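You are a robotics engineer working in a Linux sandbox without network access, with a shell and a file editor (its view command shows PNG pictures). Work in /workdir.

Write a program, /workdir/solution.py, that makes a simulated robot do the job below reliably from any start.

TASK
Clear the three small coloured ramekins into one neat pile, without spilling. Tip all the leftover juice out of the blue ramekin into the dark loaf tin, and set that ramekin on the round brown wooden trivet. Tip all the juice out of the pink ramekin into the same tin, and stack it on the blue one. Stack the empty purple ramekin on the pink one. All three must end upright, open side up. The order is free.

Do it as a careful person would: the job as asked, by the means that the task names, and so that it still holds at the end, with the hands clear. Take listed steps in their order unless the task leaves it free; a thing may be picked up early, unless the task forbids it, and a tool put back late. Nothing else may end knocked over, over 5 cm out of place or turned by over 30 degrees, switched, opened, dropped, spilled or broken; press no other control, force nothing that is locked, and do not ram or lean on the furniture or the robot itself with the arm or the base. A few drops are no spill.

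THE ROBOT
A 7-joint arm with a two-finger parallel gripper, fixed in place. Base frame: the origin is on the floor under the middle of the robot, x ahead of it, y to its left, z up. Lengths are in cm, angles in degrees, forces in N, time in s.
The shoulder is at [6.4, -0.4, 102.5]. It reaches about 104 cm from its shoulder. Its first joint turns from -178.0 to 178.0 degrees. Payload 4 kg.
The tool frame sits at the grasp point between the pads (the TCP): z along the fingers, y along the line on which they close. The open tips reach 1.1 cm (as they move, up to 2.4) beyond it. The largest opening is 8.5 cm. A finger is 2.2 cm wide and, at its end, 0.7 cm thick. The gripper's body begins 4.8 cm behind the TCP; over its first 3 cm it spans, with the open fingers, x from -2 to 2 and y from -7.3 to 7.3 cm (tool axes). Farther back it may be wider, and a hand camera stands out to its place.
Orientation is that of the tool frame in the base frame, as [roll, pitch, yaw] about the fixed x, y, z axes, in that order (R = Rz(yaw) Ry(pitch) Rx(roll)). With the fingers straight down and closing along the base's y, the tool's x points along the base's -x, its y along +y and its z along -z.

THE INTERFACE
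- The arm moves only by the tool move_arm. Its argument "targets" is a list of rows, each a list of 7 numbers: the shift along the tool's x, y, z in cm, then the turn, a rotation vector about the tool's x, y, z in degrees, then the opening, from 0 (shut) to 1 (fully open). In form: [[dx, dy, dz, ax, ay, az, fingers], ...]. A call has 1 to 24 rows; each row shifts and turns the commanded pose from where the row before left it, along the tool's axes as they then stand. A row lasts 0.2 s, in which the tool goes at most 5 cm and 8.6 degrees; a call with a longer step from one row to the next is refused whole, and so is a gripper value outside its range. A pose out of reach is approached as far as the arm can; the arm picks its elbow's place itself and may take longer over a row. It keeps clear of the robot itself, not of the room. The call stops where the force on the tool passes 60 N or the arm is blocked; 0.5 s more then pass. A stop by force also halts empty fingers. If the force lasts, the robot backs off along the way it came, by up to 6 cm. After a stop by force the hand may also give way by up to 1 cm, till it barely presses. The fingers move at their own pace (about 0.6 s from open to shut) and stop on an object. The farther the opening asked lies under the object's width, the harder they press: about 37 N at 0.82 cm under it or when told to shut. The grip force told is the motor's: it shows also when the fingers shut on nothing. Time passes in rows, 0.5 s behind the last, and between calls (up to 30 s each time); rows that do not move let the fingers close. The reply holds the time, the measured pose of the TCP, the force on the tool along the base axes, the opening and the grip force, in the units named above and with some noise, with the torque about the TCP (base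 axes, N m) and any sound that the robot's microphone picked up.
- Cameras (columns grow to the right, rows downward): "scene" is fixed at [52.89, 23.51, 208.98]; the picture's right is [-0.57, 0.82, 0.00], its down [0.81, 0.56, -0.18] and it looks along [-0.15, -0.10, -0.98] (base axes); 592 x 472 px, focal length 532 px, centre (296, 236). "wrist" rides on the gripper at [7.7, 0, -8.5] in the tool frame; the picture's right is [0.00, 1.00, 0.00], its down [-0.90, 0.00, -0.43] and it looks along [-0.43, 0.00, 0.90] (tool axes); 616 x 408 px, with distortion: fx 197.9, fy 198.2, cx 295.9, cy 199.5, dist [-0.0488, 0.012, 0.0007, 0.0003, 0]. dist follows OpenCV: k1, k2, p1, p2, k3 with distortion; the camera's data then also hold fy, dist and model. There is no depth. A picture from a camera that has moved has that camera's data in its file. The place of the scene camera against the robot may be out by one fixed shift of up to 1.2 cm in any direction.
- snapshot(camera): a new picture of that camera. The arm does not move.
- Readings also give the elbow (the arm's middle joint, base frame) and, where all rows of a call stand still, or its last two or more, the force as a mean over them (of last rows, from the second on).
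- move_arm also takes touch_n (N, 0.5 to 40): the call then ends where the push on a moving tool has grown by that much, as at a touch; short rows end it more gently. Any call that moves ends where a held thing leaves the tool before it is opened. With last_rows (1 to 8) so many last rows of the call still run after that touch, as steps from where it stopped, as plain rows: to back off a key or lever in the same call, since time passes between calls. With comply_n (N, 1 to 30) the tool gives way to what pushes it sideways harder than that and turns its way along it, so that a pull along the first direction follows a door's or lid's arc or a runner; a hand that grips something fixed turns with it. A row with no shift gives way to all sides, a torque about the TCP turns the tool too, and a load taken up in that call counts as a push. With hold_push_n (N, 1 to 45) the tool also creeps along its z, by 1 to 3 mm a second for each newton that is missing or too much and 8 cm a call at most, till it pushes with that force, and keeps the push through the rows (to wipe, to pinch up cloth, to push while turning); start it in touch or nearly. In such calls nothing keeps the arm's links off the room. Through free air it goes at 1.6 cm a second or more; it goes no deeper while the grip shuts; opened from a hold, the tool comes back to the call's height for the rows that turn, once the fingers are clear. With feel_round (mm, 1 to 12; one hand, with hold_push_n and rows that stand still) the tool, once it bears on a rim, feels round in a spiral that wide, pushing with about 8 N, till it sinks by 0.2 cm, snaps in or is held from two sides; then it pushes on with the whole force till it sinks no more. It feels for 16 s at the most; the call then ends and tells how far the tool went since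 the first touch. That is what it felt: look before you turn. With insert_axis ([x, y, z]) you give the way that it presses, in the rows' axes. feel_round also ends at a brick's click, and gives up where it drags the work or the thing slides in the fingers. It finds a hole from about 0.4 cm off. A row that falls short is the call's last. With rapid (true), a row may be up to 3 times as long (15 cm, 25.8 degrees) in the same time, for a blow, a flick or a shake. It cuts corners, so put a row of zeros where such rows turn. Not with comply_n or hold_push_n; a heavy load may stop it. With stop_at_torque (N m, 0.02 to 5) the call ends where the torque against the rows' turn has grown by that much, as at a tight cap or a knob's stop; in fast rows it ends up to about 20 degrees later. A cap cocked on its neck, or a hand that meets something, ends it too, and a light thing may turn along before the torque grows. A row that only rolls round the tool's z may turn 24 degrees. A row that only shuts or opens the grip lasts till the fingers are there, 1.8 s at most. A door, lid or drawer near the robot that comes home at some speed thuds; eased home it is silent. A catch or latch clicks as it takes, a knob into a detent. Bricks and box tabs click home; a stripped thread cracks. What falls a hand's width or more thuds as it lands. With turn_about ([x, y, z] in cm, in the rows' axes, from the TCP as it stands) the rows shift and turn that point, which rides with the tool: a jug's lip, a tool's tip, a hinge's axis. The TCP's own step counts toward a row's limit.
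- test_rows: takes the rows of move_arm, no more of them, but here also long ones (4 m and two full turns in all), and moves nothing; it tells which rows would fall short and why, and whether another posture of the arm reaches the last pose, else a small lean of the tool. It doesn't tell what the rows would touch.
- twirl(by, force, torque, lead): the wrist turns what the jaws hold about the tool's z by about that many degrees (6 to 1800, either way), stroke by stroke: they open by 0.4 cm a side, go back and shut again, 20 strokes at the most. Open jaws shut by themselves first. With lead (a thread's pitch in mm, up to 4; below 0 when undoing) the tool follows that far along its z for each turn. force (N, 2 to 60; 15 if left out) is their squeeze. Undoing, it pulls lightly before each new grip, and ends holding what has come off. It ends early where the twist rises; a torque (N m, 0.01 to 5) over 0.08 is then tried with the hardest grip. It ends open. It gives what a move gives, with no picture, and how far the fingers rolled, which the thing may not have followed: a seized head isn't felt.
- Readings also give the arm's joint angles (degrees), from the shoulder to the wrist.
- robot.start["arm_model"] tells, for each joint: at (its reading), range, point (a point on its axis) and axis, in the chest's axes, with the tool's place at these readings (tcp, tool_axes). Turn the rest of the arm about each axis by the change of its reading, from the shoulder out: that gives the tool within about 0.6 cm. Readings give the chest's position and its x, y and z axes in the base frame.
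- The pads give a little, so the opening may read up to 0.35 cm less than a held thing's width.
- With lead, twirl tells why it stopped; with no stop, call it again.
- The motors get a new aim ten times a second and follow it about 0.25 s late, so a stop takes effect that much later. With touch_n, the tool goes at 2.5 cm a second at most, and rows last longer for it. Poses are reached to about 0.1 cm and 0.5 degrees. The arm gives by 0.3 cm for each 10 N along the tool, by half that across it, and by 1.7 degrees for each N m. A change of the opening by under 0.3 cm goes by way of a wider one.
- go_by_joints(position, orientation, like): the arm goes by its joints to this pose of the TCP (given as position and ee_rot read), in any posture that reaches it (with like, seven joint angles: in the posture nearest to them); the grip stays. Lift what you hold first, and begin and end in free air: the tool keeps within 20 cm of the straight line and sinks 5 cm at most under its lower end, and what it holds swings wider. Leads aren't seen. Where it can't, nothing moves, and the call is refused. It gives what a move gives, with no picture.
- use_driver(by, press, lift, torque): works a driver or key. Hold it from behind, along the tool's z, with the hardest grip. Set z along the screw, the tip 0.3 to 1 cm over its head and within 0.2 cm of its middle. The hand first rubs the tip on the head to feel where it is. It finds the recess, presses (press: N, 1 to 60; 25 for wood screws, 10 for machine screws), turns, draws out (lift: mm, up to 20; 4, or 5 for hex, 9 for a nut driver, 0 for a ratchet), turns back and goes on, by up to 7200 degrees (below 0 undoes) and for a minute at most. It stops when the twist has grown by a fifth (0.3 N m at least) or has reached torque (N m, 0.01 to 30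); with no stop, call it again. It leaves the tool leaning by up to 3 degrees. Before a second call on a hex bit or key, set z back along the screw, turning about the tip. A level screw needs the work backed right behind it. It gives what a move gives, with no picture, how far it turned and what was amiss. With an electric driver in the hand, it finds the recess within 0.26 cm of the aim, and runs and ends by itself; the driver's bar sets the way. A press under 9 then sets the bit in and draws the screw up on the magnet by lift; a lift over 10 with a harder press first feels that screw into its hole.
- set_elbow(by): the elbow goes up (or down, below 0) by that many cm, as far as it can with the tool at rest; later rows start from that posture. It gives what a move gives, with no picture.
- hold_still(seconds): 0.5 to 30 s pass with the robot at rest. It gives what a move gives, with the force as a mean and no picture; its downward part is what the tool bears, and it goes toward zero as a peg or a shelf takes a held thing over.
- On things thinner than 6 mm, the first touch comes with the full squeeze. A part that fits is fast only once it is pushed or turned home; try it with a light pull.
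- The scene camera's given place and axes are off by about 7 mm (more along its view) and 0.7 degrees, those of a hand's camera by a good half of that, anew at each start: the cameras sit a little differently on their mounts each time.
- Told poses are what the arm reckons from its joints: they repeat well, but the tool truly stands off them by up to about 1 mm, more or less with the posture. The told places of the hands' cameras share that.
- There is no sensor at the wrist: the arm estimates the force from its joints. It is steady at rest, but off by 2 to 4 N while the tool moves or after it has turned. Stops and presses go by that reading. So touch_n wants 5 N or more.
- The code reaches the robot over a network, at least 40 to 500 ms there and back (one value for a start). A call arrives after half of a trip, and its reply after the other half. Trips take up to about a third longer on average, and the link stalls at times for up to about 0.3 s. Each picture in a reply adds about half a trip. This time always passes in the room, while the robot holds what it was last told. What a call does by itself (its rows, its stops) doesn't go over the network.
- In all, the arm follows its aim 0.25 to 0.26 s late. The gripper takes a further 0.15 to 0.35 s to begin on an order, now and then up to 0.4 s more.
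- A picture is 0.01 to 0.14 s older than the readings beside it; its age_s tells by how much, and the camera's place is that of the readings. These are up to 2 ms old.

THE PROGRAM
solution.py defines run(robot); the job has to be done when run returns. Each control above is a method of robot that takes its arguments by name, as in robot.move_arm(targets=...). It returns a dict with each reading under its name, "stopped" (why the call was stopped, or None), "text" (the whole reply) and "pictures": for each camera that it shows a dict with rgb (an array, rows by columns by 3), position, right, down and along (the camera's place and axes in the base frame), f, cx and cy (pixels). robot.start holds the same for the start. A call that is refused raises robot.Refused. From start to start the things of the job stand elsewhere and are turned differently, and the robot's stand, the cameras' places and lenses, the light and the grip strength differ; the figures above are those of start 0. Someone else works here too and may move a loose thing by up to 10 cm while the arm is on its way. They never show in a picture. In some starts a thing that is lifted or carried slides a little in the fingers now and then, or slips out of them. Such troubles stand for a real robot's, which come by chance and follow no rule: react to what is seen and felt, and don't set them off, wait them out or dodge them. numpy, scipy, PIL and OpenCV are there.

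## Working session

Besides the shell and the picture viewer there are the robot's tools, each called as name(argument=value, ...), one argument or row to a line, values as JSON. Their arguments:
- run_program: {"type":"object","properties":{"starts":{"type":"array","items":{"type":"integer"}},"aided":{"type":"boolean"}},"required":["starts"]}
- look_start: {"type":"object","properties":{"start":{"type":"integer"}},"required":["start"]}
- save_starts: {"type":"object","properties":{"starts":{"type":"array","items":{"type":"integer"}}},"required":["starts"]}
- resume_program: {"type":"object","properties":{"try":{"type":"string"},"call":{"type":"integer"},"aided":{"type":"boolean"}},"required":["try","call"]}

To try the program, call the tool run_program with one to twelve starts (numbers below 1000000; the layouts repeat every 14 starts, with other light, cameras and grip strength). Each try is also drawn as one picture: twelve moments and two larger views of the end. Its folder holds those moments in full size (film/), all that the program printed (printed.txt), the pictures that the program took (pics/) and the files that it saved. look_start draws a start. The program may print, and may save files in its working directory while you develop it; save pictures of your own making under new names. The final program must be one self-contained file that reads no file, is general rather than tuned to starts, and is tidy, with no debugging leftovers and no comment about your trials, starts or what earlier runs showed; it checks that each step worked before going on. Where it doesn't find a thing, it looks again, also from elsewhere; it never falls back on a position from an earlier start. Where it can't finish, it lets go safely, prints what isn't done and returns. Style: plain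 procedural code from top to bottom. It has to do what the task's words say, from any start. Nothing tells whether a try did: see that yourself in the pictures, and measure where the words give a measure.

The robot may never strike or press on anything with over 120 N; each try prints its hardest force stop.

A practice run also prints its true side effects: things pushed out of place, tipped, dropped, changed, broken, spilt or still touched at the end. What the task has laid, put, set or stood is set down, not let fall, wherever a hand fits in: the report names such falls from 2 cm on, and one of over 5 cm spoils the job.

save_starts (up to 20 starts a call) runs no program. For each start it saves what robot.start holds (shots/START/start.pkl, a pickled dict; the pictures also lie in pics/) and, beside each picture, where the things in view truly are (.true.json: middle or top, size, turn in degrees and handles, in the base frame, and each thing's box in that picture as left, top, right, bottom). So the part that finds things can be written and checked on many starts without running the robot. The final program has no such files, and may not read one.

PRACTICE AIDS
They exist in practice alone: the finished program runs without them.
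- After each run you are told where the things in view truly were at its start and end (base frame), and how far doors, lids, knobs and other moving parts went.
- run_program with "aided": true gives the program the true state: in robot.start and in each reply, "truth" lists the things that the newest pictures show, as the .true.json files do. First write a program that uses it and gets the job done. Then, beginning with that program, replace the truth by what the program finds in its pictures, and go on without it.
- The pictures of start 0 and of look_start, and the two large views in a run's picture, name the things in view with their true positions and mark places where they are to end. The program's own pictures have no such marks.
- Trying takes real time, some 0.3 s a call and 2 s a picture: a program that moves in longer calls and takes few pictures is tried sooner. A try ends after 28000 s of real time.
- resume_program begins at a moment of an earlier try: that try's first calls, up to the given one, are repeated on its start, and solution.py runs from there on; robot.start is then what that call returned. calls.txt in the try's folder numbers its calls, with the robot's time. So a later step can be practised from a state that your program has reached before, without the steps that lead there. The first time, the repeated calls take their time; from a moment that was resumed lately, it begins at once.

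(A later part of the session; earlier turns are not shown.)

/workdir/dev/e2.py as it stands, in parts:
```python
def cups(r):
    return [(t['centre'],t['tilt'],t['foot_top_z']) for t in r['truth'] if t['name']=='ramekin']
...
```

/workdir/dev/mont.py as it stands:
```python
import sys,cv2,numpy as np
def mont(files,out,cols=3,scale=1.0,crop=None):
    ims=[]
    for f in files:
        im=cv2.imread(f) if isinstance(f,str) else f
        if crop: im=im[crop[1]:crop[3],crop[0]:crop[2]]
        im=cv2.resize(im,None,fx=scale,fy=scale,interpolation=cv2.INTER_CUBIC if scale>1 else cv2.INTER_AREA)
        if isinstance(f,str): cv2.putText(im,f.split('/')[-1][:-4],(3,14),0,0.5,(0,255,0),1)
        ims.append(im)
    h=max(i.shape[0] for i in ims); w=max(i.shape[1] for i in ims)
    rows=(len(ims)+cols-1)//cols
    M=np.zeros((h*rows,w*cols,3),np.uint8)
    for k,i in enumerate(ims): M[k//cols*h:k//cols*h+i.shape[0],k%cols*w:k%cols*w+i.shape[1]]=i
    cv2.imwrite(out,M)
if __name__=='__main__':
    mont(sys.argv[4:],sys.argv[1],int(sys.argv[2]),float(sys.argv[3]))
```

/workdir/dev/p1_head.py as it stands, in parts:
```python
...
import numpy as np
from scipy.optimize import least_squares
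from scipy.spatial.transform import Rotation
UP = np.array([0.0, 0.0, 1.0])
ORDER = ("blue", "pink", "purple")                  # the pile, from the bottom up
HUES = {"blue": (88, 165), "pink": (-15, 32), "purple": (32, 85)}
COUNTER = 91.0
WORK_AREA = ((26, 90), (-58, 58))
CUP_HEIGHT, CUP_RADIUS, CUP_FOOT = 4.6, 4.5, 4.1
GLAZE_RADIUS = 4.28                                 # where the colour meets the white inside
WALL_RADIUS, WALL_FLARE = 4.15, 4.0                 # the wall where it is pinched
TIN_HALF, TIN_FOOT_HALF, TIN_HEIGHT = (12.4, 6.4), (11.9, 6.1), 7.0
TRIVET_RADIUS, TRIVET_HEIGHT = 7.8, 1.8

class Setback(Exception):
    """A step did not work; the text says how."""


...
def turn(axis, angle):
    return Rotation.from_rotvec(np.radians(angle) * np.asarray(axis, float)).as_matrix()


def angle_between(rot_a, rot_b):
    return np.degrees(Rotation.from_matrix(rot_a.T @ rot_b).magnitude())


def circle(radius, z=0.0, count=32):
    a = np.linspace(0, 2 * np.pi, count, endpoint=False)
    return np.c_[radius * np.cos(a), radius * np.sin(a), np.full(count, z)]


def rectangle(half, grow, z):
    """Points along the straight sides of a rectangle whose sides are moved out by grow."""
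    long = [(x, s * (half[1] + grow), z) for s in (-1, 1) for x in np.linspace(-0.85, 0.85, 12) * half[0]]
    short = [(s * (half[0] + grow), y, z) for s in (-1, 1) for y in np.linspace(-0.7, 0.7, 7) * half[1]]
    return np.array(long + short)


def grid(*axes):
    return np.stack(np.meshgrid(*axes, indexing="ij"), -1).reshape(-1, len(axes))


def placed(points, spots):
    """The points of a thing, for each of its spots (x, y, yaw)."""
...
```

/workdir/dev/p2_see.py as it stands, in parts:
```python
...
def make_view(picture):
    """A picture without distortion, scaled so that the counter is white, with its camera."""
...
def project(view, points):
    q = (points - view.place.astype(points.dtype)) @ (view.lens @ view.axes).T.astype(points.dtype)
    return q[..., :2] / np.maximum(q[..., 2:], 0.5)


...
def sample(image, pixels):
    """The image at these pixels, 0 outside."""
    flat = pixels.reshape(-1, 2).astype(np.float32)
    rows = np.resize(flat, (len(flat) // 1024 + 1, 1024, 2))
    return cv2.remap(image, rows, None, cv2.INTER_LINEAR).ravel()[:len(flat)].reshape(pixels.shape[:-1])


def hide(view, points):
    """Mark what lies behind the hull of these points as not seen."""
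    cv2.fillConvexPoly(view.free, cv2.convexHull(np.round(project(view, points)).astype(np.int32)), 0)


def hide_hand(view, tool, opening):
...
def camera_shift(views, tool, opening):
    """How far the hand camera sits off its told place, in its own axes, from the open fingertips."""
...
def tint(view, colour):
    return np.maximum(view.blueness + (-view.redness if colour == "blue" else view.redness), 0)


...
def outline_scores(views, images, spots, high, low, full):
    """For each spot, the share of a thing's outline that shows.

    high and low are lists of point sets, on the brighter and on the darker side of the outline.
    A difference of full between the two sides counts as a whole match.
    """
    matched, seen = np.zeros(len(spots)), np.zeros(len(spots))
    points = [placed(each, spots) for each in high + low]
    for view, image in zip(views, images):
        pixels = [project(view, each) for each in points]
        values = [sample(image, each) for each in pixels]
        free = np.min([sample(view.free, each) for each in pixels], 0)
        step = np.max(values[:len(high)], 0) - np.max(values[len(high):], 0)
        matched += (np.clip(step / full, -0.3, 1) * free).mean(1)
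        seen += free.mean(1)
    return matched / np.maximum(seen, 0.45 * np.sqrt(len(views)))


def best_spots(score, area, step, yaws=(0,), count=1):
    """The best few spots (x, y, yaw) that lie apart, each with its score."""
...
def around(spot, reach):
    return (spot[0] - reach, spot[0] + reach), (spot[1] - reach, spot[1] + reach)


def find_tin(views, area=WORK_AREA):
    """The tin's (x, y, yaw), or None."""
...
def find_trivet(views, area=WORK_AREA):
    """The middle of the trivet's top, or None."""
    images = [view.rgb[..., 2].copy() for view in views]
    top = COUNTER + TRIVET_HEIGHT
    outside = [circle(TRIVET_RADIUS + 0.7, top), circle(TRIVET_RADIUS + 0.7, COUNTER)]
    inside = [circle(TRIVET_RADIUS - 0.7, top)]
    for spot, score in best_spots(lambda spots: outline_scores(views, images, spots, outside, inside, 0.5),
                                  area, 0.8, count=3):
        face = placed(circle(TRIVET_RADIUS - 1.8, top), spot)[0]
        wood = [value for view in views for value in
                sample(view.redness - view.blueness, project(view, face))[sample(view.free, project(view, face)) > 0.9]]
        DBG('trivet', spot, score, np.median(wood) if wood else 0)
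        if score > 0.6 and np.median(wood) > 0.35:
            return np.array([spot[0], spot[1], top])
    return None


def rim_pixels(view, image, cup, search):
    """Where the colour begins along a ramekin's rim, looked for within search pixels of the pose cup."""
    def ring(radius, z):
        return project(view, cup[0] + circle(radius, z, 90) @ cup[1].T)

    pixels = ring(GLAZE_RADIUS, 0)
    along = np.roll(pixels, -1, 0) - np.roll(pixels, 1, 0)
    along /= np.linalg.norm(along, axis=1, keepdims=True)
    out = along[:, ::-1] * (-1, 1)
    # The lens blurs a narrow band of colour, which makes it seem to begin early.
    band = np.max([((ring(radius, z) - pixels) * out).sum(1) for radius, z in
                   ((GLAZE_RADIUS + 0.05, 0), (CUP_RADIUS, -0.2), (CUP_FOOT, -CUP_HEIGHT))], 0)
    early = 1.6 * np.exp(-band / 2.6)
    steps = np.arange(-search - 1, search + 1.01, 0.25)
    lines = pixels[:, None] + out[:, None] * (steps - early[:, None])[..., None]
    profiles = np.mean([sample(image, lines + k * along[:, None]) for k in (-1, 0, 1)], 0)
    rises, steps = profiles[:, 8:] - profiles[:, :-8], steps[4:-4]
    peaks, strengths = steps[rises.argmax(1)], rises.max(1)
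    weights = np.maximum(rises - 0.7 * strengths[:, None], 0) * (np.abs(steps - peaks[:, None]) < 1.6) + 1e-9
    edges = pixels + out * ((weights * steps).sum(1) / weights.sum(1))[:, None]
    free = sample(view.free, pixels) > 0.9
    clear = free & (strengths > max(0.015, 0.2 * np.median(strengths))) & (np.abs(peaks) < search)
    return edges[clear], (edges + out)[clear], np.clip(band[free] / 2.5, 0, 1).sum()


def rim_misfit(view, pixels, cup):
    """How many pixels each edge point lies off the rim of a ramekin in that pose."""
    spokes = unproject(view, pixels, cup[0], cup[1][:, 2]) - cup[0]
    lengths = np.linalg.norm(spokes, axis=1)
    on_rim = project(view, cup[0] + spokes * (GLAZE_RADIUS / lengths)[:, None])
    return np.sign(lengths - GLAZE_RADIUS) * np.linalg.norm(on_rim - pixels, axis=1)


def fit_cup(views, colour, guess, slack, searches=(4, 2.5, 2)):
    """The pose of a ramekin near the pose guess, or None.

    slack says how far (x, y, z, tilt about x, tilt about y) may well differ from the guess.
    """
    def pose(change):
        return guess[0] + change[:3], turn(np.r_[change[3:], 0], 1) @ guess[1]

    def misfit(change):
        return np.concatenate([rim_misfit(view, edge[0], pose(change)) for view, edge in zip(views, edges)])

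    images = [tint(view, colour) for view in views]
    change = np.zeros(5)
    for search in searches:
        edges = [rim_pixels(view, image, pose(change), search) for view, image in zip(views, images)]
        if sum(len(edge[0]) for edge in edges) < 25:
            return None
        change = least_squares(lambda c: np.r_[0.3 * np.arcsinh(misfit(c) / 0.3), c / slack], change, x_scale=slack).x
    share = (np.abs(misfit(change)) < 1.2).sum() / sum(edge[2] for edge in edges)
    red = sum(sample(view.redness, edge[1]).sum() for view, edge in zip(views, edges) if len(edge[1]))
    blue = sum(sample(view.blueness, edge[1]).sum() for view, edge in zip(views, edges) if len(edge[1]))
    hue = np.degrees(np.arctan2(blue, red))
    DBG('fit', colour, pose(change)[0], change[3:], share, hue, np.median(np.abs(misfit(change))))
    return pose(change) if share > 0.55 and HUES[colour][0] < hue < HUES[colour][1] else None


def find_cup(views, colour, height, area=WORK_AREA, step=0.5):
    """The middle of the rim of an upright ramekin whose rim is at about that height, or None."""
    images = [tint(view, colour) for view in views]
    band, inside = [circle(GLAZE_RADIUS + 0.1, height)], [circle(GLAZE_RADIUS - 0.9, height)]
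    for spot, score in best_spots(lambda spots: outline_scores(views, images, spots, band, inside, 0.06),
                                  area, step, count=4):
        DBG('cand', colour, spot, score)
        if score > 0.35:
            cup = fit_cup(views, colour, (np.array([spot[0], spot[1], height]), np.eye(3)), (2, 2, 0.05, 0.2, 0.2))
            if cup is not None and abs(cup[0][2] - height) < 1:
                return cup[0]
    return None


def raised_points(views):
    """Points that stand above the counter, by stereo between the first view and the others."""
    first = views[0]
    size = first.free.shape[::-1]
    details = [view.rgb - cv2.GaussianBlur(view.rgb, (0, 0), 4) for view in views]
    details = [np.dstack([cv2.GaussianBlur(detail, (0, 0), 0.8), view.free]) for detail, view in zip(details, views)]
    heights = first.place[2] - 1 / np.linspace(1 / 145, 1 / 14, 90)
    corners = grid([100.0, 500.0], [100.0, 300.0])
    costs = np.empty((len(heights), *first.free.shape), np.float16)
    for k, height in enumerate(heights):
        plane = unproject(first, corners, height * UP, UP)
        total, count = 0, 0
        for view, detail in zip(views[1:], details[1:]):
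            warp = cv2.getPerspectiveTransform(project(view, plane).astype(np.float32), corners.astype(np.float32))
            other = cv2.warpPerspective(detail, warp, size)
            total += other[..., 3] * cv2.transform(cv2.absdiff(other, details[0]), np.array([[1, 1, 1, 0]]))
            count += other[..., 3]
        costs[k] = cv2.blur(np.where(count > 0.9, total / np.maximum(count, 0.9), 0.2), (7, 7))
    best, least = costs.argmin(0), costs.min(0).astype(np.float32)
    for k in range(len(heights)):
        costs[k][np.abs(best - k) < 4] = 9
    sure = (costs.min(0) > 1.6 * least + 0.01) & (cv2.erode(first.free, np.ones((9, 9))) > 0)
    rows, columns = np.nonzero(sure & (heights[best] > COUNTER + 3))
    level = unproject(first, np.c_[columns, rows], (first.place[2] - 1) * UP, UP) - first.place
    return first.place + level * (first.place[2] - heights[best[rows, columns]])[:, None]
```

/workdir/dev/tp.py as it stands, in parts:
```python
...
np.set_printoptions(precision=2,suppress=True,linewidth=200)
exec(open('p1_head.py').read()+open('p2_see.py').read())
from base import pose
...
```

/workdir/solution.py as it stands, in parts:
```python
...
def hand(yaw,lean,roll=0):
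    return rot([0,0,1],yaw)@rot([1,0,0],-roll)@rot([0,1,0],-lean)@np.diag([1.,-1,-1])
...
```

```bash
cd /workdir/dev; python3 - <<'E'
h=open('p1_head.py').read()
h=h.replace("from scipy.optimize import least_squares","from scipy import ndimage\nfrom scipy.optimize import least_squares")
h=h.replace('''

class Setback''','''
SHOULDER = np.array([6.0, 0.0, 102.5])
UPPER_ARM, FOREARM, WRIST_TO_TCP = 42.0, 31.4, 31.0
LEAN = 25.0                                         # the hand camera then looks straight down
AJAR = 0.3                                          # the opening that fits over a ramekin's wall
CARRY_HEIGHT = COUNTER + TIN_HEIGHT + CUP_HEIGHT + 2.4   # of the rim
POUR_ANGLE = 110.0
ROOM_CORNER, ROOM_SIZE = np.array([0.0, -80.0, COUNTER]), (115, 161, 70)

# Balls (x, y, z, radius) in the tool frame that cover the hand, its wrist and its camera.
HAND = np.array([(x, side * y, z, radius) for side in (-1, 1) for x, y, z, radius in (
    (0, 1.6, 1.4, 1.2), (0, 1.7, -1, 1.4), (0, 3, -3.5, 1.9), (0, 4.6, -6, 1.9), (0, 5.2, -8, 1.9),
    (-4.4, 1, -11.3, 2.4), (5.5, 3.2, -16.7, 2.2))] + [
    (0, 0, -7.5, 3.4), (0, 0, -11, 4.2), (0, 0, -15, 4.5), (0, 0, -20, 4.5), (0, 0, -25, 4.8), (0, 0, -31, 5.5),
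    (8.2, 0, -11.3, 2.3), (5, 0, -12.5, 1.5), (5.5, 0, -16.7, 2.2)])


class Setback''')
h=h.replace('''def circle(''','''def compose(outer, inner):
    return outer[0] + outer[1] @ inner[0], outer[1] @ inner[1]


def inverse(pose):
    return -pose[1].T @ pose[0], pose[1].T


def shifted(pose, by):
    return pose[0] + by, pose[1]


def upright(rim, yaw=0.0):
    return np.array(rim, float), turn(UP, yaw)


def line(start, end, shares):
    """The poses at these shares of the way from one pose to another."""
    whole = Rotation.from_matrix(start[1].T @ end[1]).as_rotvec()
    rots = start[1] @ Rotation.from_rotvec(np.outer(shares, whole)).as_matrix()
    return list(zip(start[0] + np.outer(shares, end[0] - start[0]), rots))


def apart(a, b):
    """The distance between two points as seen from above."""
    return np.hypot(a[0] - b[0], a[1] - b[1])


def azimuth(point):
    return np.degrees(np.arctan2(point[1] - SHOULDER[1], point[0] - SHOULDER[0]))


def circle(''',1)
h=h.replace('''def grid(''','''def cup_outline(cup):
    return cup[0] + np.r_[circle(CUP_RADIUS, 0, 16), circle(CUP_FOOT, -CUP_HEIGHT, 16)] @ cup[1].T


def grid(''',1)
open('p1_head.py','w').write(h)

t=open('p2_see.py').read()
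t=t.replace('''    return edges[clear], (edges + out)[clear], np.clip(band[free] / 2.5, 0, 1).sum()
''','''    plain = np.clip((band - 1) / 2, 0.1, 1)
    return SimpleNamespace(pixels=edges[clear], weights=plain[clear], expected=plain[free].sum())
''')
a=t.index("def fit_cup"); b=t.index("def raised_points")
t=t[:a]+'''def fit_cup(views, colour, guess, slack, searches=(4, 2.5, 2)):
    """The pose of a ramekin near the pose guess, or None.

    slack says how far (x, y, z, tilt about x, tilt about y) may well differ from the guess.
    """
    def pose(change):
        return guess[0] + change[:3], turn(np.r_[change[3:], 0], 1) @ guess[1]

    def misfit(change):
        return np.concatenate([rim_misfit(view, rim.pixels, pose(change)) for view, rim in zip(views, rims)])

    images = [tint(view, colour) for view in views]
    change = np.zeros(5)
    for search in searches:
        rims = [rim_pixels(view, image, pose(change), search) for view, image in zip(views, images)]
        if sum(len(rim.pixels) for rim in rims) < 25:
            return None
        change = least_squares(lambda c: np.r_[0.3 * np.arcsinh(misfit(c) / 0.3), c / slack], change, x_scale=slack).x
    matched = np.concatenate([rim.weights for rim in rims]) @ (np.abs(misfit(change)) < 1.2)
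    DBG('fit', colour, pose(change)[0], change, matched / sum(rim.expected for rim in rims), np.median(np.abs(misfit(change))))
    return pose(change) if matched > 0.6 * sum(rim.expected for rim in rims) else None


def glaze_hue(views, cup):
    """The hue of a ramekin's outside, as an angle from red towards blue."""
    glaze = cup[0] + circle(GLAZE_RADIUS + 0.15, -0.15, 60) @ cup[1].T
    red, blue = np.hstack([[sample(image * view.free, project(view, glaze)) for image in (view.redness, view.blueness)]
                           for view in views])
    weights = np.maximum(blue + 0.4 * red, 0)
    return np.degrees(np.arctan2(weights @ blue, weights @ red))


def find_cup(views, colour, height, area=WORK_AREA, step=0.5):
    """The middle of the rim of an upright ramekin whose rim is at about that height, or None."""
    images = [tint(view, colour) for view in views]
    band, inside = [circle(GLAZE_RADIUS + 0.1, height)], [circle(GLAZE_RADIUS - 0.9, height)]
    for spot, score in best_spots(lambda spots: outline_scores(views, images, spots, band, inside, 0.06),
                                  area, step, count=4):
        DBG('cand', colour, height, spot[:2], score)
        if score > 0.35:
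            cup = fit_cup(views, colour, upright((spot[0], spot[1], height)), (2, 2, 0.05, 0.2, 0.2))
            DBG('hue', glaze_hue(views, cup) if cup else None)
            if cup is not None and HUES[colour][0] < glaze_hue(views, cup) < HUES[colour][1]:
                return cup[0]
    return None


def juice_share(view, cup):
    """The share of a ramekin's floor that is covered with juice."""
    floor = np.vstack([circle(radius, 0.7 - CUP_HEIGHT, int(20 * radius)) for radius in np.arange(0.3, 3.7, 0.3)])
    pixels = project(view, cup[0] + floor @ cup[1].T)
    return np.mean(sample(view.redness - view.blueness, pixels)[sample(view.free, pixels) > 0.9] > 0.7)


'''+t[b:]
t=t.replace("circle(TRIVET_RADIUS - 1.8, top)","circle(TRIVET_RADIUS - 1.2, top)")
t=t.replace("""        DBG('trivet', spot, score, np.median(wood) if wood else 0)
        if score > 0.6 and np.median(wood) > 0.35:""","""        DBG('trivet', spot[:2], score, np.percentile(wood, 70) if wood else 0)
        if score > 0.55 and wood and np.percentile(wood, 70) > 0.35:""")
t=t.replace("0.45 * np.sqrt(len(views))","0.35 * len(views) ** 0.65")
open('p2_see.py','w').write(t)
E
cat > p3_move.py <<'E'


# ---------------------------------------------------------------- planning

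def leaning(lean, roll=0.0):
    """The tool's rotation with the camera ahead and the wrist leaning back."""
    return turn((1, 0, 0), -roll) @ turn((0, 1, 0), -lean) @ np.diag([1.0, -1.0, -1.0])


def pinch(side):
    """The tool's pose in a ramekin's frame when it pinches the left (1) or the right (-1) wall."""
    return np.array([-0.45, side * WALL_RADIUS, 0.5]), leaning(LEAN, side * WALL_FLARE)


def holding(job, cup):
    """The tool's pose that gives the held ramekin this pose."""
    return compose(cup, inverse(job.hold))


def known_things(job):
    """Points along the top edges of the ramekins, the trivet and the tin."""
    parts = [np.zeros((0, 3))] + [rim + circle(CUP_RADIUS - 0.3) for rim in job.cups.values()]
    if job.trivet is not None:
        parts.append(job.trivet + circle(TRIVET_RADIUS, count=48))
    if job.tin is not None:
        corners = grid([-1, 1], [-1, 1], [1]) * (*TIN_HALF, COUNTER + TIN_HEIGHT)
        parts.append(placed(np.r_[rectangle(TIN_HALF, 0, COUNTER + TIN_HEIGHT), corners], job.tin)[0])
    return np.vstack(parts)


def map_room(job):
    """Work out how far each place above the counter is from the nearest thing."""
    cells = np.round(np.r_[job.clutter, known_things(job)] - ROOM_CORNER).astype(int)
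    cells = cells[((cells[:, :2] >= 0) & (cells[:, :2] < ROOM_SIZE[:2])).all(1)]
    tops = np.zeros(ROOM_SIZE[:2])
    np.maximum.at(tops, (cells[:, 0], cells[:, 1]), cells[:, 2])
    job.room = ndimage.distance_transform_edt(np.arange(ROOM_SIZE[2]) > tops[..., None])


def clearance(job, points):
    return ndimage.map_coordinates(job.room, (points - ROOM_CORNER).T, order=1, mode="nearest").T


def awkwardness(job, poses):
    """For each pose of the tool, a cost for coming near to things or to the limits of the arm."""
    places, rots = (np.array(part) for part in zip(*poses))
    balls = HAND if job.hold is None else np.r_[HAND, np.c_[cup_outline(job.hold), np.full(32, -1.0)]]
    gap = (clearance(job, places[:, None] + balls[:, :3] @ rots.transpose(0, 2, 1)) - balls[:, 3]).min(1)
    wrist = places - WRIST_TO_TCP * rots[:, :, 2] - SHOULDER
    span = np.linalg.norm(wrist, axis=1)
    out = wrist / span[:, None]
    over = (UP - out * out[:, 2:]) / np.sqrt(1 - out[:, 2:] ** 2)
    cos = np.clip((FOREARM ** 2 + span ** 2 - UPPER_ARM ** 2) / (2 * FOREARM * span), -1, 1)[:, None]
    bend = np.degrees(np.arccos(((cos * out - np.sqrt(1 - cos ** 2) * over) * rots[:, :, 2]).sum(1)))
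    excess = [3.5 - gap, 3 * (1.5 - gap), span - 68, 3 * (span - 71), 32 - span, (bend - 103) / 3, (20 - bend) / 3]
    return (np.maximum(excess, 0) ** 2).sum(0)


def best_yaw(job, point, widest, poses_at):
    """The yaws round the direction of a point as (cost, yaw), the one with the easiest poses first."""
    return sorted((awkwardness(job, poses_at(azimuth(point) + swing)).mean() + (swing / 50) ** 2, azimuth(point) + swing)
                  for swing in range(-widest, widest + 1, 10))


def route_cost(job, route):
    cost = 0
    for start, end in zip(route, route[1:]):
        length = np.linalg.norm(end[0] - start[0]) + angle_between(start[1], end[1]) / 10
        cost += 1 + length * (0.5 + awkwardness(job, line(start, end, np.linspace(0, 1, int(length / 2) + 2))).mean())
    return cost


def plan_route(job, start, goal):
    """The easiest way between two poses: straight, or by drawing back and rising at either end."""
    routes = [[start, goal]]
    for rise, first, last in grid([0, 5, 11, 18], [0, 8, 16, 24], [0, 8, 16, 24]):
        height = max(min(start[0][2], goal[0][2]) + rise, CARRY_HEIGHT)
        bends = [shifted(end, (-back, 0, max(height - end[0][2], 0))) for end, back in ((start, first), (goal, last))]
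        routes += [[start, *bends, goal], [start, bends[0], goal], [start, bends[1], goal]]
    DBG('route', route_cost(job, routes[0]), min(route_cost(job, r) for r in routes), np.array([p[0] for p in min(routes, key=lambda route: route_cost(job, route))]).ravel())
    return min(routes, key=lambda route: route_cost(job, route))


# ---------------------------------------------------------------- moving and looking

def tool_pose(job):
    return np.array(job.reply["position"]), Rotation.from_euler("xyz", job.reply["ee_rot"], degrees=True).as_matrix()


def rows_to(job, poses):
    steps = [compose(inverse(a), b) for a, b in zip([tool_pose(job)] + poses, poses)]
    return [[*shift.tolist(), *Rotation.from_matrix(rot).as_rotvec(degrees=True).tolist(), job.fingers]
            for shift, rot in steps]


def send(job, rows, **options):
    job.reply = job.robot.move_arm(targets=rows, **options)
    DBG('sent', len(rows), options, REPLY(job))
    if job.hold is not None and job.reply["opening"] < 0.25:
        job.hold = None
        raise Setback(f"the {job.colour} ramekin slipped out of the fingers")


def follow(job, poses, **options):
    """Go through the poses, one a row, and make sure of arriving."""
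    for first in range(0, len(poses), 24):
        part = poses[first:first + 24]
        send(job, rows_to(job, part), **options)
        place, rot = tool_pose(job)
        if np.linalg.norm(place - part[-1][0]) > 0.8 or angle_between(rot, part[-1][1]) > 3:
            raise Setback(f"the hand did not get where it was sent ({job.reply['stopped'] or 'out of reach'})")


def move(job, goal, step=3.0, **options):
    """Go straight to a pose, easing in and out, at about step cm a row."""
    start = tool_pose(job)
    count = int(max(np.linalg.norm(goal[0] - start[0]) / step, angle_between(start[1], goal[1]) / 5.5)) + 2
    shares = np.arange(1, count + 1) / count
    follow(job, line(start, goal, 0.3 * shares + 0.7 * shares ** 2 * (3 - 2 * shares)), **options)


def travel(job, goal):
    for pose in plan_route(job, tool_pose(job), goal)[1:]:
        move(job, pose)


def lower_to_touch(job, depth):
    """Go down by at most depth; tell whether something was touched."""
    start = tool_pose(job)
    count = min(int(depth / 0.25) + 1, 24)
    send(job, rows_to(job, line(start, shifted(start, -depth * UP), np.arange(1, count + 1) / count)), touch_n=6)
    return job.reply["stopped"] is not None


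def set_fingers(job, fingers):
    job.fingers = fingers
    send(job, [[0, 0, 0, 0, 0, 0, fingers]] * 2)


def snapshot(job):
    view = make_view(job.robot.snapshot(camera="wrist")["pictures"]["wrist"])
    view.tool, view.opening = tool_pose(job), job.reply["opening"]
    return view


def calibrated(job, view):
    view.place = view.place + job.camera_shift @ view.axes
    hide_hand(view, view.tool, view.opening)
    return view


def look(job):
    """A view from the hand. A held ramekin is measured anew, since it may have slid, and then masked."""
    view = calibrated(job, snapshot(job))
    if job.hold is not None:
        cup = fit_cup([view], job.colour, compose(view.tool, job.hold), (2, 2, 2, 12, 12), (14, 7, 3, 2))
        if cup is None:
            raise Setback(f"the {job.colour} ramekin is not where it was in the fingers")
        job.hold = compose(inverse(view.tool), cup)
        job.juice = juice_share(view, cup)
        DBG('held', cup[0] - 2.3 * cup[1][:, 2], compose(pinch(job.side), job.hold)[0], Rotation.from_matrix(compose(pinch(job.side), job.hold)[1]).as_rotvec(degrees=True), 'juice', job.juice)
        hide(view, cup_outline(cup))
    return view
E
cat > p4_job.py <<'E'


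# ---------------------------------------------------------------- the steps of the job

def take_working_posture(job):
    """Bring the arm into a posture with the elbow up and every joint far from its limits."""
    start = tool_pose(job)
    if start[0][2] < COUNTER + 29:
        move(job, shifted(start, (COUNTER + 30 - start[0][2]) * UP))
    job.reply = job.robot.go_by_joints(
        position=[35, 3, COUNTER + 34], like=[5, -20, 0, 85, 0, 90, 0],
        orientation=Rotation.from_matrix(leaning(LEAN)).as_euler("xyz", degrees=True).tolist())
    if job.reply["stopped"]:
        raise Setback(f"the arm did not get into its working posture ({job.reply['stopped']})")
    job.postured = True


def survey_views(job):
    """Three views each from above the near and the far part of the counter, swung aside after a miss."""
    swing = upright((0, 0, 0), (0, -22, 22, -10, 10)[job.misses % 5])
    groups = []
    for x, lean in ((35, LEAN), (62, LEAN + 10)):
        poses = [compose(swing, (np.array([x + dx, dy, COUNTER + 35]), leaning(lean)))
                 for dx, dy in ((0, 3), (-5, 3), (0, -3))]
        if not groups and job.room is not None:
            travel(job, poses[0])
        job.fingers = 1.0
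        groups.append([])
        for pose in poses:
            move(job, pose)
            groups[-1].append(snapshot(job))
    if job.camera_shift is None:
        job.camera_shift = camera_shift(groups[0] + groups[1], tool_pose(job), job.reply["opening"])
        DBG('shift', job.camera_shift)
    job.fingers = AJAR
    if job.camera_shift is None:
        raise Setback("the fingertips do not show against the counter")
    return [[calibrated(job, view) for view in group] for group in groups]


def pile_height(count):
    return COUNTER + TRIVET_HEIGHT + count * CUP_HEIGHT


def find_cups(job, views):
    """Find the ramekin on top of the pile and those that are not on it; return the one to handle next, if any."""
    job.cups, piled = {}, 0
    for count in (3, 2, 1):
        rim = find_cup(views, ORDER[count - 1], pile_height(count), around(job.trivet, 7))
        if rim is not None:
            job.cups[ORDER[count - 1]], piled = rim, count
            break
    job.piled = min(job.piled, piled)
    for colour in ORDER[piled:]:
        rim = find_cup(views, colour, COUNTER + CUP_HEIGHT)
        if rim is not None:
            job.cups[colour] = rim
            job.free_spots.append(rim - CUP_HEIGHT * UP)
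    if job.piled < piled:
        return ORDER[piled - 1]
    return ORDER[piled] if piled < len(ORDER) else None


def find_clutter(job, groups):
    """Points on whatever else stands on the counter."""
    points = np.vstack([raised_points(group) for group in groups])
    points = points[points[:, 0] > WORK_AREA[0][0]]
    _, cell, counts = np.unique(np.floor(points / 1.5), axis=0, return_inverse=True, return_counts=True)
    points = points[counts[cell.ravel()] >= 12]
    for known in known_things(job):
        points = points[(apart(points.T, known) > 2.2) | (points[:, 2] > known[2] + 2.5)]
    for rim in job.cups.values():
        points = points[(apart(points.T, rim) > CUP_RADIUS) | (points[:, 2] > rim[2] + 2.5)]
    return points


def survey(job):
    """Look everything over with an empty hand; return the ramekin to handle next, or None when all are piled."""
    groups = survey_views(job)
    views = groups[0] + groups[1]
    job.tin, job.trivet, job.cups = find_tin(views), find_trivet(views), {}
    colour = find_cups(job, views) if job.trivet is not None else None
    job.clutter = find_clutter(job, groups)
    map_room(job)
    DBG('survey', colour, job.tin, job.trivet, job.cups, MAP(job))
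    if job.trivet is None:
        raise Setback("the trivet is not to be seen")
    if colour is not None and colour not in job.cups:
        raise Setback(f"the {colour} ramekin is not to be seen standing upright")
    if colour in job.full and job.tin is None:
        raise Setback("the tin is not to be seen")
    return colour


def pick_up(job, colour):
    rim = job.cups.pop(colour)
    map_room(job)

    def grip(side, yaw, height=0.0):
        return compose(upright(rim + height * UP, yaw), pinch(side))

    choices = {side: best_yaw(job, rim, 80, lambda yaw: [grip(side, yaw, height) for height in (0, 3, 6, 9)])[0]
               for side in (1, -1)}
    side = 1 if choices[1][0] < choices[-1][0] + 2 else -1
    yaw = choices[side][1]
    DBG('grip', colour, side, choices)
    travel(job, grip(side, yaw, 5))
    seen = find_cup([look(job)], colour, rim[2], around(rim, 4), 0.25)
    if seen is None or apart(seen, rim) > 1.5:
        raise Setback(f"the {colour} ramekin is no longer where it was")
    rim = seen
    move(job, grip(side, yaw, 3.3))
    move(job, grip(side, yaw), step=0.5, touch_n=10)
    set_fingers(job, 0.0)
    if not 0.35 < job.reply["opening"] < 1.3:
        raise Setback(f"the fingers did not close on the wall of the {colour} ramekin")
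    job.colour, job.side, job.hold = colour, side, compose(inverse(tool_pose(job)), upright(rim, yaw))
    move(job, grip(side, yaw, max(CARRY_HEIGHT - rim[2], 3)), step=1.5)
    look(job)


def pouring_pose(job, yaw, angle):
    """The tool's pose with the ramekin tipped away from the fingers, its lip over the middle of the tin."""
    rot = turn(UP, yaw) @ turn((job.side, 0, 0), angle)
    height = COUNTER + TIN_HEIGHT + 1.8 + max(CUP_HEIGHT * np.cos(np.radians(angle)), 0.35 * (angle - 97), 0)
    return holding(job, (np.array([job.tin[0], job.tin[1], height]) + job.side * CUP_RADIUS * rot[:, 1], rot))


def go_over_tin(job):
    """Bring the held ramekin over the tin as it stands now; return the yaw to pour with."""
    for _ in range(4):
        back = turn(UP, azimuth(job.tin)) @ (-9, -7 * job.side, 0)
        travel(job, holding(job, upright(back + (job.tin[0], job.tin[1], CARRY_HEIGHT + 5), azimuth(job.tin))))
        tin = find_tin([look(job)], around(job.tin, 13))
        if tin is None:
            raise Setback("the tin is no longer to be seen")
        job.tin = tin
        map_room(job)

        def sweep(yaw):
            return [pouring_pose(job, yaw, angle) for angle in np.linspace(0, POUR_ANGLE, 9)]

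        DBG('pouryaw', np.array(best_yaw(job, tin, 50, sweep)).ravel())
        yaw = next((yaw for _, yaw in best_yaw(job, tin, 50, sweep)
                    if "every row" in job.robot.test_rows(targets=rows_to(job, sweep(yaw)))["text"]), None)
        if yaw is None:
            raise Setback("the arm cannot tip a ramekin over the tin")
        travel(job, pouring_pose(job, yaw, 0))
        again = find_tin([look(job)], around(tin, 13))
        if again is not None and apart(again, tin) < 2:
            return yaw
    raise Setback("the tin does not show under the ramekin")


def pour(job):
    angles = np.r_[np.arange(0, 30, 5), np.linspace(30, POUR_ANGLE, 30)]
    for _ in range(3):
        yaw = go_over_tin(job)
        follow(job, [pouring_pose(job, yaw, angle) for angle in angles[:18]])
        follow(job, [pouring_pose(job, yaw, angle) for angle in angles[18:]])
        send(job, [[0, 0, 0, 0, 0, 0, job.fingers]] * 12)
        follow(job, [pouring_pose(job, yaw, angle) for angle in np.linspace(POUR_ANGLE, 0, 20)[1:]])
        look(job)
        if job.juice < 0.06:
            job.full.discard(job.colour)
            return
    raise Setback(f"juice stays in the {job.colour} ramekin")


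def over(job, support, yaw, gap=0.0, aside=(0, 0, 0)):
    """The tool's pose with the held ramekin upright and its foot gap above the point support."""
    return holding(job, upright(support + (CUP_HEIGHT + gap) * UP + turn(UP, yaw) @ aside, yaw))


def set_down(job, support, yaw):
    """Lower the held ramekin until it bears on the point support, let go and rise."""
    for _ in range(4):
        move(job, over(job, support, yaw, 1.2), step=1.5)
        touched = lower_to_touch(job, 2.4)
        look(job)
        rim, rot = compose(tool_pose(job), job.hold)
        foot = rim - CUP_HEIGHT * rot[:, 2]
        DBG('foot', touched, foot - support, rot[:2, 2])
        if touched and abs(foot[2] - support[2]) < 0.6 and apart(foot, support) < 0.4 and rot[2, 2] > 0.99:
            job.hold = None
            set_fingers(job, AJAR - 0.04)
            move(job, shifted(tool_pose(job), 5.5 * UP), step=1.0)
            job.cups[job.colour] = rim
            map_room(job)
            return
        move(job, shifted(tool_pose(job), 1.5 * UP), step=1.0)
    raise Setback(f"the {job.colour} ramekin did not come to bear where it should")


def go_over_pile(job):
    """Bring the held ramekin over the pile as it stands now; return the top of the pile and the yaw."""
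    level = ORDER.index(job.colour)
    support = np.array([*job.cups.get(ORDER[level - 1] if level else None, job.trivet)[:2], pile_height(level)])
    lookout = (-8.5, -5 * job.side, max(CARRY_HEIGHT - CUP_HEIGHT - support[2], 3))
    for _ in range(5):
        yaw = best_yaw(job, support, 50, lambda yaw: [over(job, support, yaw, 2.5), over(job, support, yaw, 6),
                                                      over(job, support, yaw, 0, lookout)])[0][1]
        travel(job, over(job, support, yaw, 0, lookout))
        view = look(job)
        top = trivet = find_trivet([view], around(support, 13))
        if level and trivet is not None:
            top = find_cup([view], ORDER[level - 1], support[2], around(trivet, 4), 0.25)
        if top is None:
            raise Setback("the pile is no longer to be seen")
        moved = apart(top, support) > 1.5
        job.trivet, support = trivet, np.array([top[0], top[1], support[2]])
        if level:
            job.cups[ORDER[level - 1]] = support
        map_room(job)
        if moved:
            continue
        move(job, over(job, support, yaw, 3), step=2.0)
        again = find_trivet([look(job)], around(trivet, 13))
        if again is not None and apart(again, trivet) < 1.5:
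            return support, yaw
    raise Setback("the pile does not show under the ramekin")


def stack(job):
    support, yaw = go_over_pile(job)
    set_down(job, support, yaw)
    rim = find_cup([look(job)], job.colour, support[2] + CUP_HEIGHT, around(support, 4), 0.25)
    DBG('stacked', rim - support if rim is not None else None)
    if rim is None or apart(rim, support) > 0.6:
        raise Setback(f"the {job.colour} ramekin does not sit squarely on the pile")
    job.piled = ORDER.index(job.colour) + 1


def let_go(job):
    """Stand a ramekin that is still held on a free spot of the counter, and take the hand clear."""
    if job.hold is not None:
        rim, rot = compose(tool_pose(job), job.hold)
        rim[2] = max(rim[2] + 2, CARRY_HEIGHT)
        move(job, holding(job, upright(rim, np.degrees(np.arctan2(rot[1, 0], rot[0, 0])))), step=1.5)
        spot = max(job.free_spots, key=lambda spot: clearance(job, spot + circle(CUP_RADIUS + 1, 4)).min() - spot[0] / 100)
        yaw = best_yaw(job, spot, 80, lambda yaw: [over(job, spot, yaw, gap) for gap in (2, 5, 9)])[0][1]
        travel(job, over(job, spot, yaw, CARRY_HEIGHT - CUP_HEIGHT - COUNTER))
        move(job, over(job, spot, yaw, 4), step=1.0, touch_n=10)
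        lower_to_touch(job, 6)
        job.hold = None
    set_fingers(job, AJAR)
    if tool_pose(job)[0][2] < CARRY_HEIGHT + 6:
        move(job, shifted(tool_pose(job), 5.5 * UP), step=1.0)


def run(robot):
    job = SimpleNamespace(robot=robot, reply=robot.start, fingers=1.0, postured=False, camera_shift=None, misses=0,
                          tin=None, trivet=None, cups={}, free_spots=[], clutter=None, room=None,
                          colour=None, side=1, hold=None, juice=0.0, full={"blue", "pink"}, piled=0)
    DBG(BEGIN(job))
    while job.misses < 8:
        try:
            if not job.postured:
                take_working_posture(job)
            colour = survey(job)
            if colour is None:
                print("Done: the juice is in the tin and the three ramekins are piled on the trivet.")
                return
            pick_up(job, colour)
            if colour in job.full:
                pour(job)
            stack(job)
        except (Setback, robot.Refused) as setback:
            print(f"Setback: {setback}.")
            DBG('SETBACK', str(setback))
            job.misses += 1
            try:
                let_go(job)
            except (Setback, robot.Refused) as another:
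                print(f"Setback: {another}.")
    print(f"Not done. Still to empty: {', '.join(sorted(job.full)) or 'none'}; "
          f"still to pile: {', '.join(ORDER[job.piled:]) or 'none'}.")
E
cat > dbg.py <<'E'


import pickle, time
np.set_printoptions(precision=2, suppress=True, linewidth=220)
_LOG = []
def _fmt(x):
    if isinstance(x, (float, np.floating)): return f"{x:.2f}"
    if isinstance(x, dict): return "{" + ", ".join(f"{k}: {_fmt(v)}" for k, v in x.items()) + "}"
    if isinstance(x, tuple): return "(" + " ".join(_fmt(v) for v in x) + ")"
    return str(x)
def DBG(*a):
    with open("log.txt", "a") as f: f.write(" ".join(_fmt(x) for x in a) + "\n")
def REPLY(job):
    r = job.reply
    return f"t={r['time']} p={r['position']} op={r['opening']} F={r['wrist_force']} q={[round(q) for q in r['joint angles']]} el={round(r['elbow'][2])} {r.get('sound') or ''} {('STOP ' + r['stopped'][:110]) if r['stopped'] else ''}"
def MAP(job):
    _LOG.append(dict(map=job.clutter.astype(np.float16), known=known_things(job)))
    pickle.dump(_LOG, open("log.pkl", "wb"))
    return ""
class _Robot:
    def __init__(s, job): s.job, s.r, s.n = job, job.robot, 0
    def __getattr__(s, k): return getattr(s.r, k)
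    def snapshot(s, **k):
        r = s.r.snapshot(**k)
        pic = dict(r["pictures"][k["camera"]]); pic["rgb"] = cv2.imencode(".png", pic["rgb"])[1]
        with open("pics.pkl", "ab") as f:
            pickle.dump(dict(pic=pic, truth=r.get("truth"), tool=tool_pose(s.job), opening=s.job.reply["opening"], hold=s.job.hold, colour=s.job.colour, shift=s.job.camera_shift), f)
        DBG(f"PIC {s.n}", "" if not r.get("truth") else " ".join(f"{t['name'][:3]}{t.get('centre', t.get('top'))}{t.get('tilt', '')}" for t in r["truth"] if t["name"] in ("ramekin", "loaf tin") or "top" in t and t["top"][2] < 94))
        s.n += 1
        return r
def BEGIN(job):
    job.robot = _Robot(job)
    return "begin"
E
cat > build.py <<'E'
import sys,re
parts=[open(f'/workdir/dev/{p}').read() for p in ('p1_head.py','p2_see.py','p3_move.py','p4_job.py')]
src=''.join(parts)
if len(sys.argv)>1 and sys.argv[1]=='final':
    src=''.join(l for l in src.splitlines(True) if not l.lstrip().startswith('DBG('))
else:
    src+=open('/workdir/dev/dbg.py').read()
compile(src,'solution.py','exec')
open('/workdir/solution.py','w').write(src)
print(len(src.splitlines()),'lines')
E
python3 build.py; python3 -m pyflakes ../solution.py 2>&1 | head; python3 tp.py 2>&1 | grep -v "^      " | head -30
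```

```text
847 lines
python3.13: No module named pyflakes
14 [-0.36 -0.38  0.24] tin [-0.12 -1.08  1.  ] trivet [ 0. -0.  0.]
    blue [-0.15  0.03 -0.  ]    pink [-0.03 -0.15 -0.04]    purple [ 0.07 -0.13  0.  ]  hover [-0.01 -0.03 -0.02]
   times [2.55 0.46 2.95 0.08]
15 [-0.2   0.43  0.7 ] tin [-0.75  0.12  1.  ] trivet [0.4 0.4 0. ]
    blue [-0.05  0.47  0.  ]    pink [ 0.05  0.1  -0.03]    purple [0.31 0.18 0.01]  hover [ 0.07  0.02 -0.03]
   times [2.58 0.39 3.55 0.08]
16 [-0.22 -0.08 -0.24] tin [ 0.2  -0.83  0.  ] trivet [ 0. -0.  0.]
    blue [-0.01  0.06  0.03]    pink [ 0.01 -0.13 -0.07]    purple [ 0.05 -0.06 -0.  ]  hover [-0.03  0.   -0.03]
   times [2.45 0.43 2.73 0.13]
17 [0.38 0.28 0.3 ] tin [ 0.05 -0.65  1.  ] trivet [0.2 0.4 0. ]
    blue [-0.14  0.3   0.06]    pink [ 0.07  0.08 -0.07]    purple [ 0.16  0.11 -0.01]  hover [-0.06  0.1  -0.03]
   times [2.48 0.53 3.38 0.1 ]
18 [-0.16 -0.24 -0.34] tin [0.  0.3 0. ] trivet [ 0. -0.  0.]
    blue [-0.04  0.11  0.06]    pink [ 0.04  0.01 -0.  ]    purple [0.12 0.03 0.05]  hover [ 0.    0.04 -0.01]
   times [2.46 0.64 3.7  0.11]
19 [-0.62  0.1   0.1 ] tin [ 0.  -0.7 -1. ] trivet [-0.2 -0.   0. ]
    blue [-0.11 -0.12  0.07]    pink [ 0.04 -0.02 -0.07]    purple [ 0.03 -0.05  0.01]  hover [ 0.03 -0.07 -0.02]
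   times [2.47 0.41 3.19 0.09]
20 [ 0.2   0.3  -0.42] tin [ 0.67 -0.5   0.  ] trivet [ 0.4 -0.   0. ]
    blue [0.25 0.15 0.07]    pink [ 0.36 -0.02 -0.02]    purple [ 0.42 -0.08  0.09]  hover [ 0.09 -0.1  -0.03]
   times [2.76 0.41 3.64 0.13]
```

run_program(
  starts=[21,28],
  aided=true,
)

```text
start 21: the program ran to its end; ended at 270 s after 142 calls; force stops 0; side effects: none; picture: runs/006_start21/film.png
truly, at the start (base frame, cm): ramekin middle [70.4, -4.9, 93.3], turned 166.0 degrees; loaf tin middle [44.9, 21.7, 94.5], turned 161.0 degrees; wood slice trivet top [53.0, -37.0, 92.8], turned -90.0 degrees; ramekin middle [43.5, -14.6, 93.3], turned 9.0 degrees; ramekin middle [38.2, -33.9, 93.3], turned -105.0 degrees; lid middle [70.3, -18.5, 114.1], turned -152.0 degrees; wood slice trivet middle [53.0, -37.0, 91.9], turned -90.0 degrees
truly, at the end (base frame, cm): ramekin middle [52.8, -37.0, 95.1], turned 116.0 degrees; loaf tin middle [44.9, 21.7, 94.5], turned 161.0 degrees; ramekin middle [52.8, -37.0, 99.7], turned -3.0 degrees; ramekin middle [52.8, -37.0, 104.3], turned -105.0 degrees; lid middle [70.3, -18.5, 114.1], turned -152.0 degrees; cream carton middle [70.3, -18.5, 102.6], turned -152.0 degrees; wood slice trivet middle [53.0, -37.0, 91.9], turned -90.0 degrees; blender speed dial middle [89.1, -32.4, 101.2], turned to 0.0 degrees (shut 0.0, open 170.0); orange bottle cap middle [74.3, 7.3, 108.5], turned 178.0 degrees
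truly, parts that move: blender speed dial turns from 0 (shut) to 170 (open) degrees: 0 at the start, 0 to 0 on the way, 0 at the end
Setback: the purple ramekin is no longer where it was.
Done: the juice is in the tin and the three ramekins are piled on the trivet.

start 28: the program ran to its end; ended at 372 s after 180 calls; force stops 0; side effects: none; picture: runs/006_start28/film.png
truly, at the start (base frame, cm): ramekin middle [71.0, -2.7, 93.3], turned 6.0 degrees; loaf tin middle [43.0, 41.7, 94.5], turned 29.0 degrees; wood slice trivet top [53.0, -32.0, 92.8], turned -90.0 degrees; ramekin middle [39.6, 4.7, 93.3], turned 154.0 degrees; ramekin middle [51.4, -11.2, 93.3], turned -146.0 degrees; lid middle [70.3, -13.5, 114.1], turned -152.0 degrees; wood slice trivet middle [53.0, -32.0, 91.9], turned -90.0 degrees; cream carton middle [70.3, -13.5, 102.6], turned -152.0 degrees
truly, at the end (base frame, cm): ramekin middle [52.9, -32.0, 95.1], turned -20.0 degrees; loaf tin middle [43.0, 41.7, 94.5], turned 29.0 degrees; wood slice trivet top [53.0, -32.0, 92.8], turned -90.0 degrees; ramekin middle [39.6, 4.7, 93.3], turned 154.0 degrees; ramekin middle [51.4, -11.2, 93.3], turned -146.0 degrees; wood slice trivet middle [53.0, -32.0, 91.9], turned -90.0 degrees; lid middle [70.3, -13.5, 114.1], turned -152.0 degrees; cream carton middle [70.3, -13.5, 102.6], turned -152.0 degrees; blender speed dial middle [89.1, -27.4, 101.2], turned to 0.0 degrees (shut 0.0, open 170.0); blender base middle [99.0, -33.1, 100.0], turned -120.0 degrees
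truly, parts that move: blender speed dial turns from 0 (shut) to 170 (open) degrees: 0 at the start, 0 to 0 on the way, 0 at the end; blender rotor turns from 0 (shut) to 180 (open) degrees: -0 at the start, -0 to -0 on the way, -0 at the end
Setback: the blue ramekin does not sit squarely on the pile.
Setback: the blue ramekin is no longer where it was.
Setback: the blue ramekin is no longer where it was.
Setback: the blue ramekin is no longer where it was.
Setback: the blue ramekin is no longer where it was.
Setback: the blue ramekin is no longer where it was.
Setback: the blue ramekin does not sit squarely on the pile.
Setback: the blue ramekin is no longer where it was.
Not done. Still to empty: pink; still to pile: blue, pink, purple.
```

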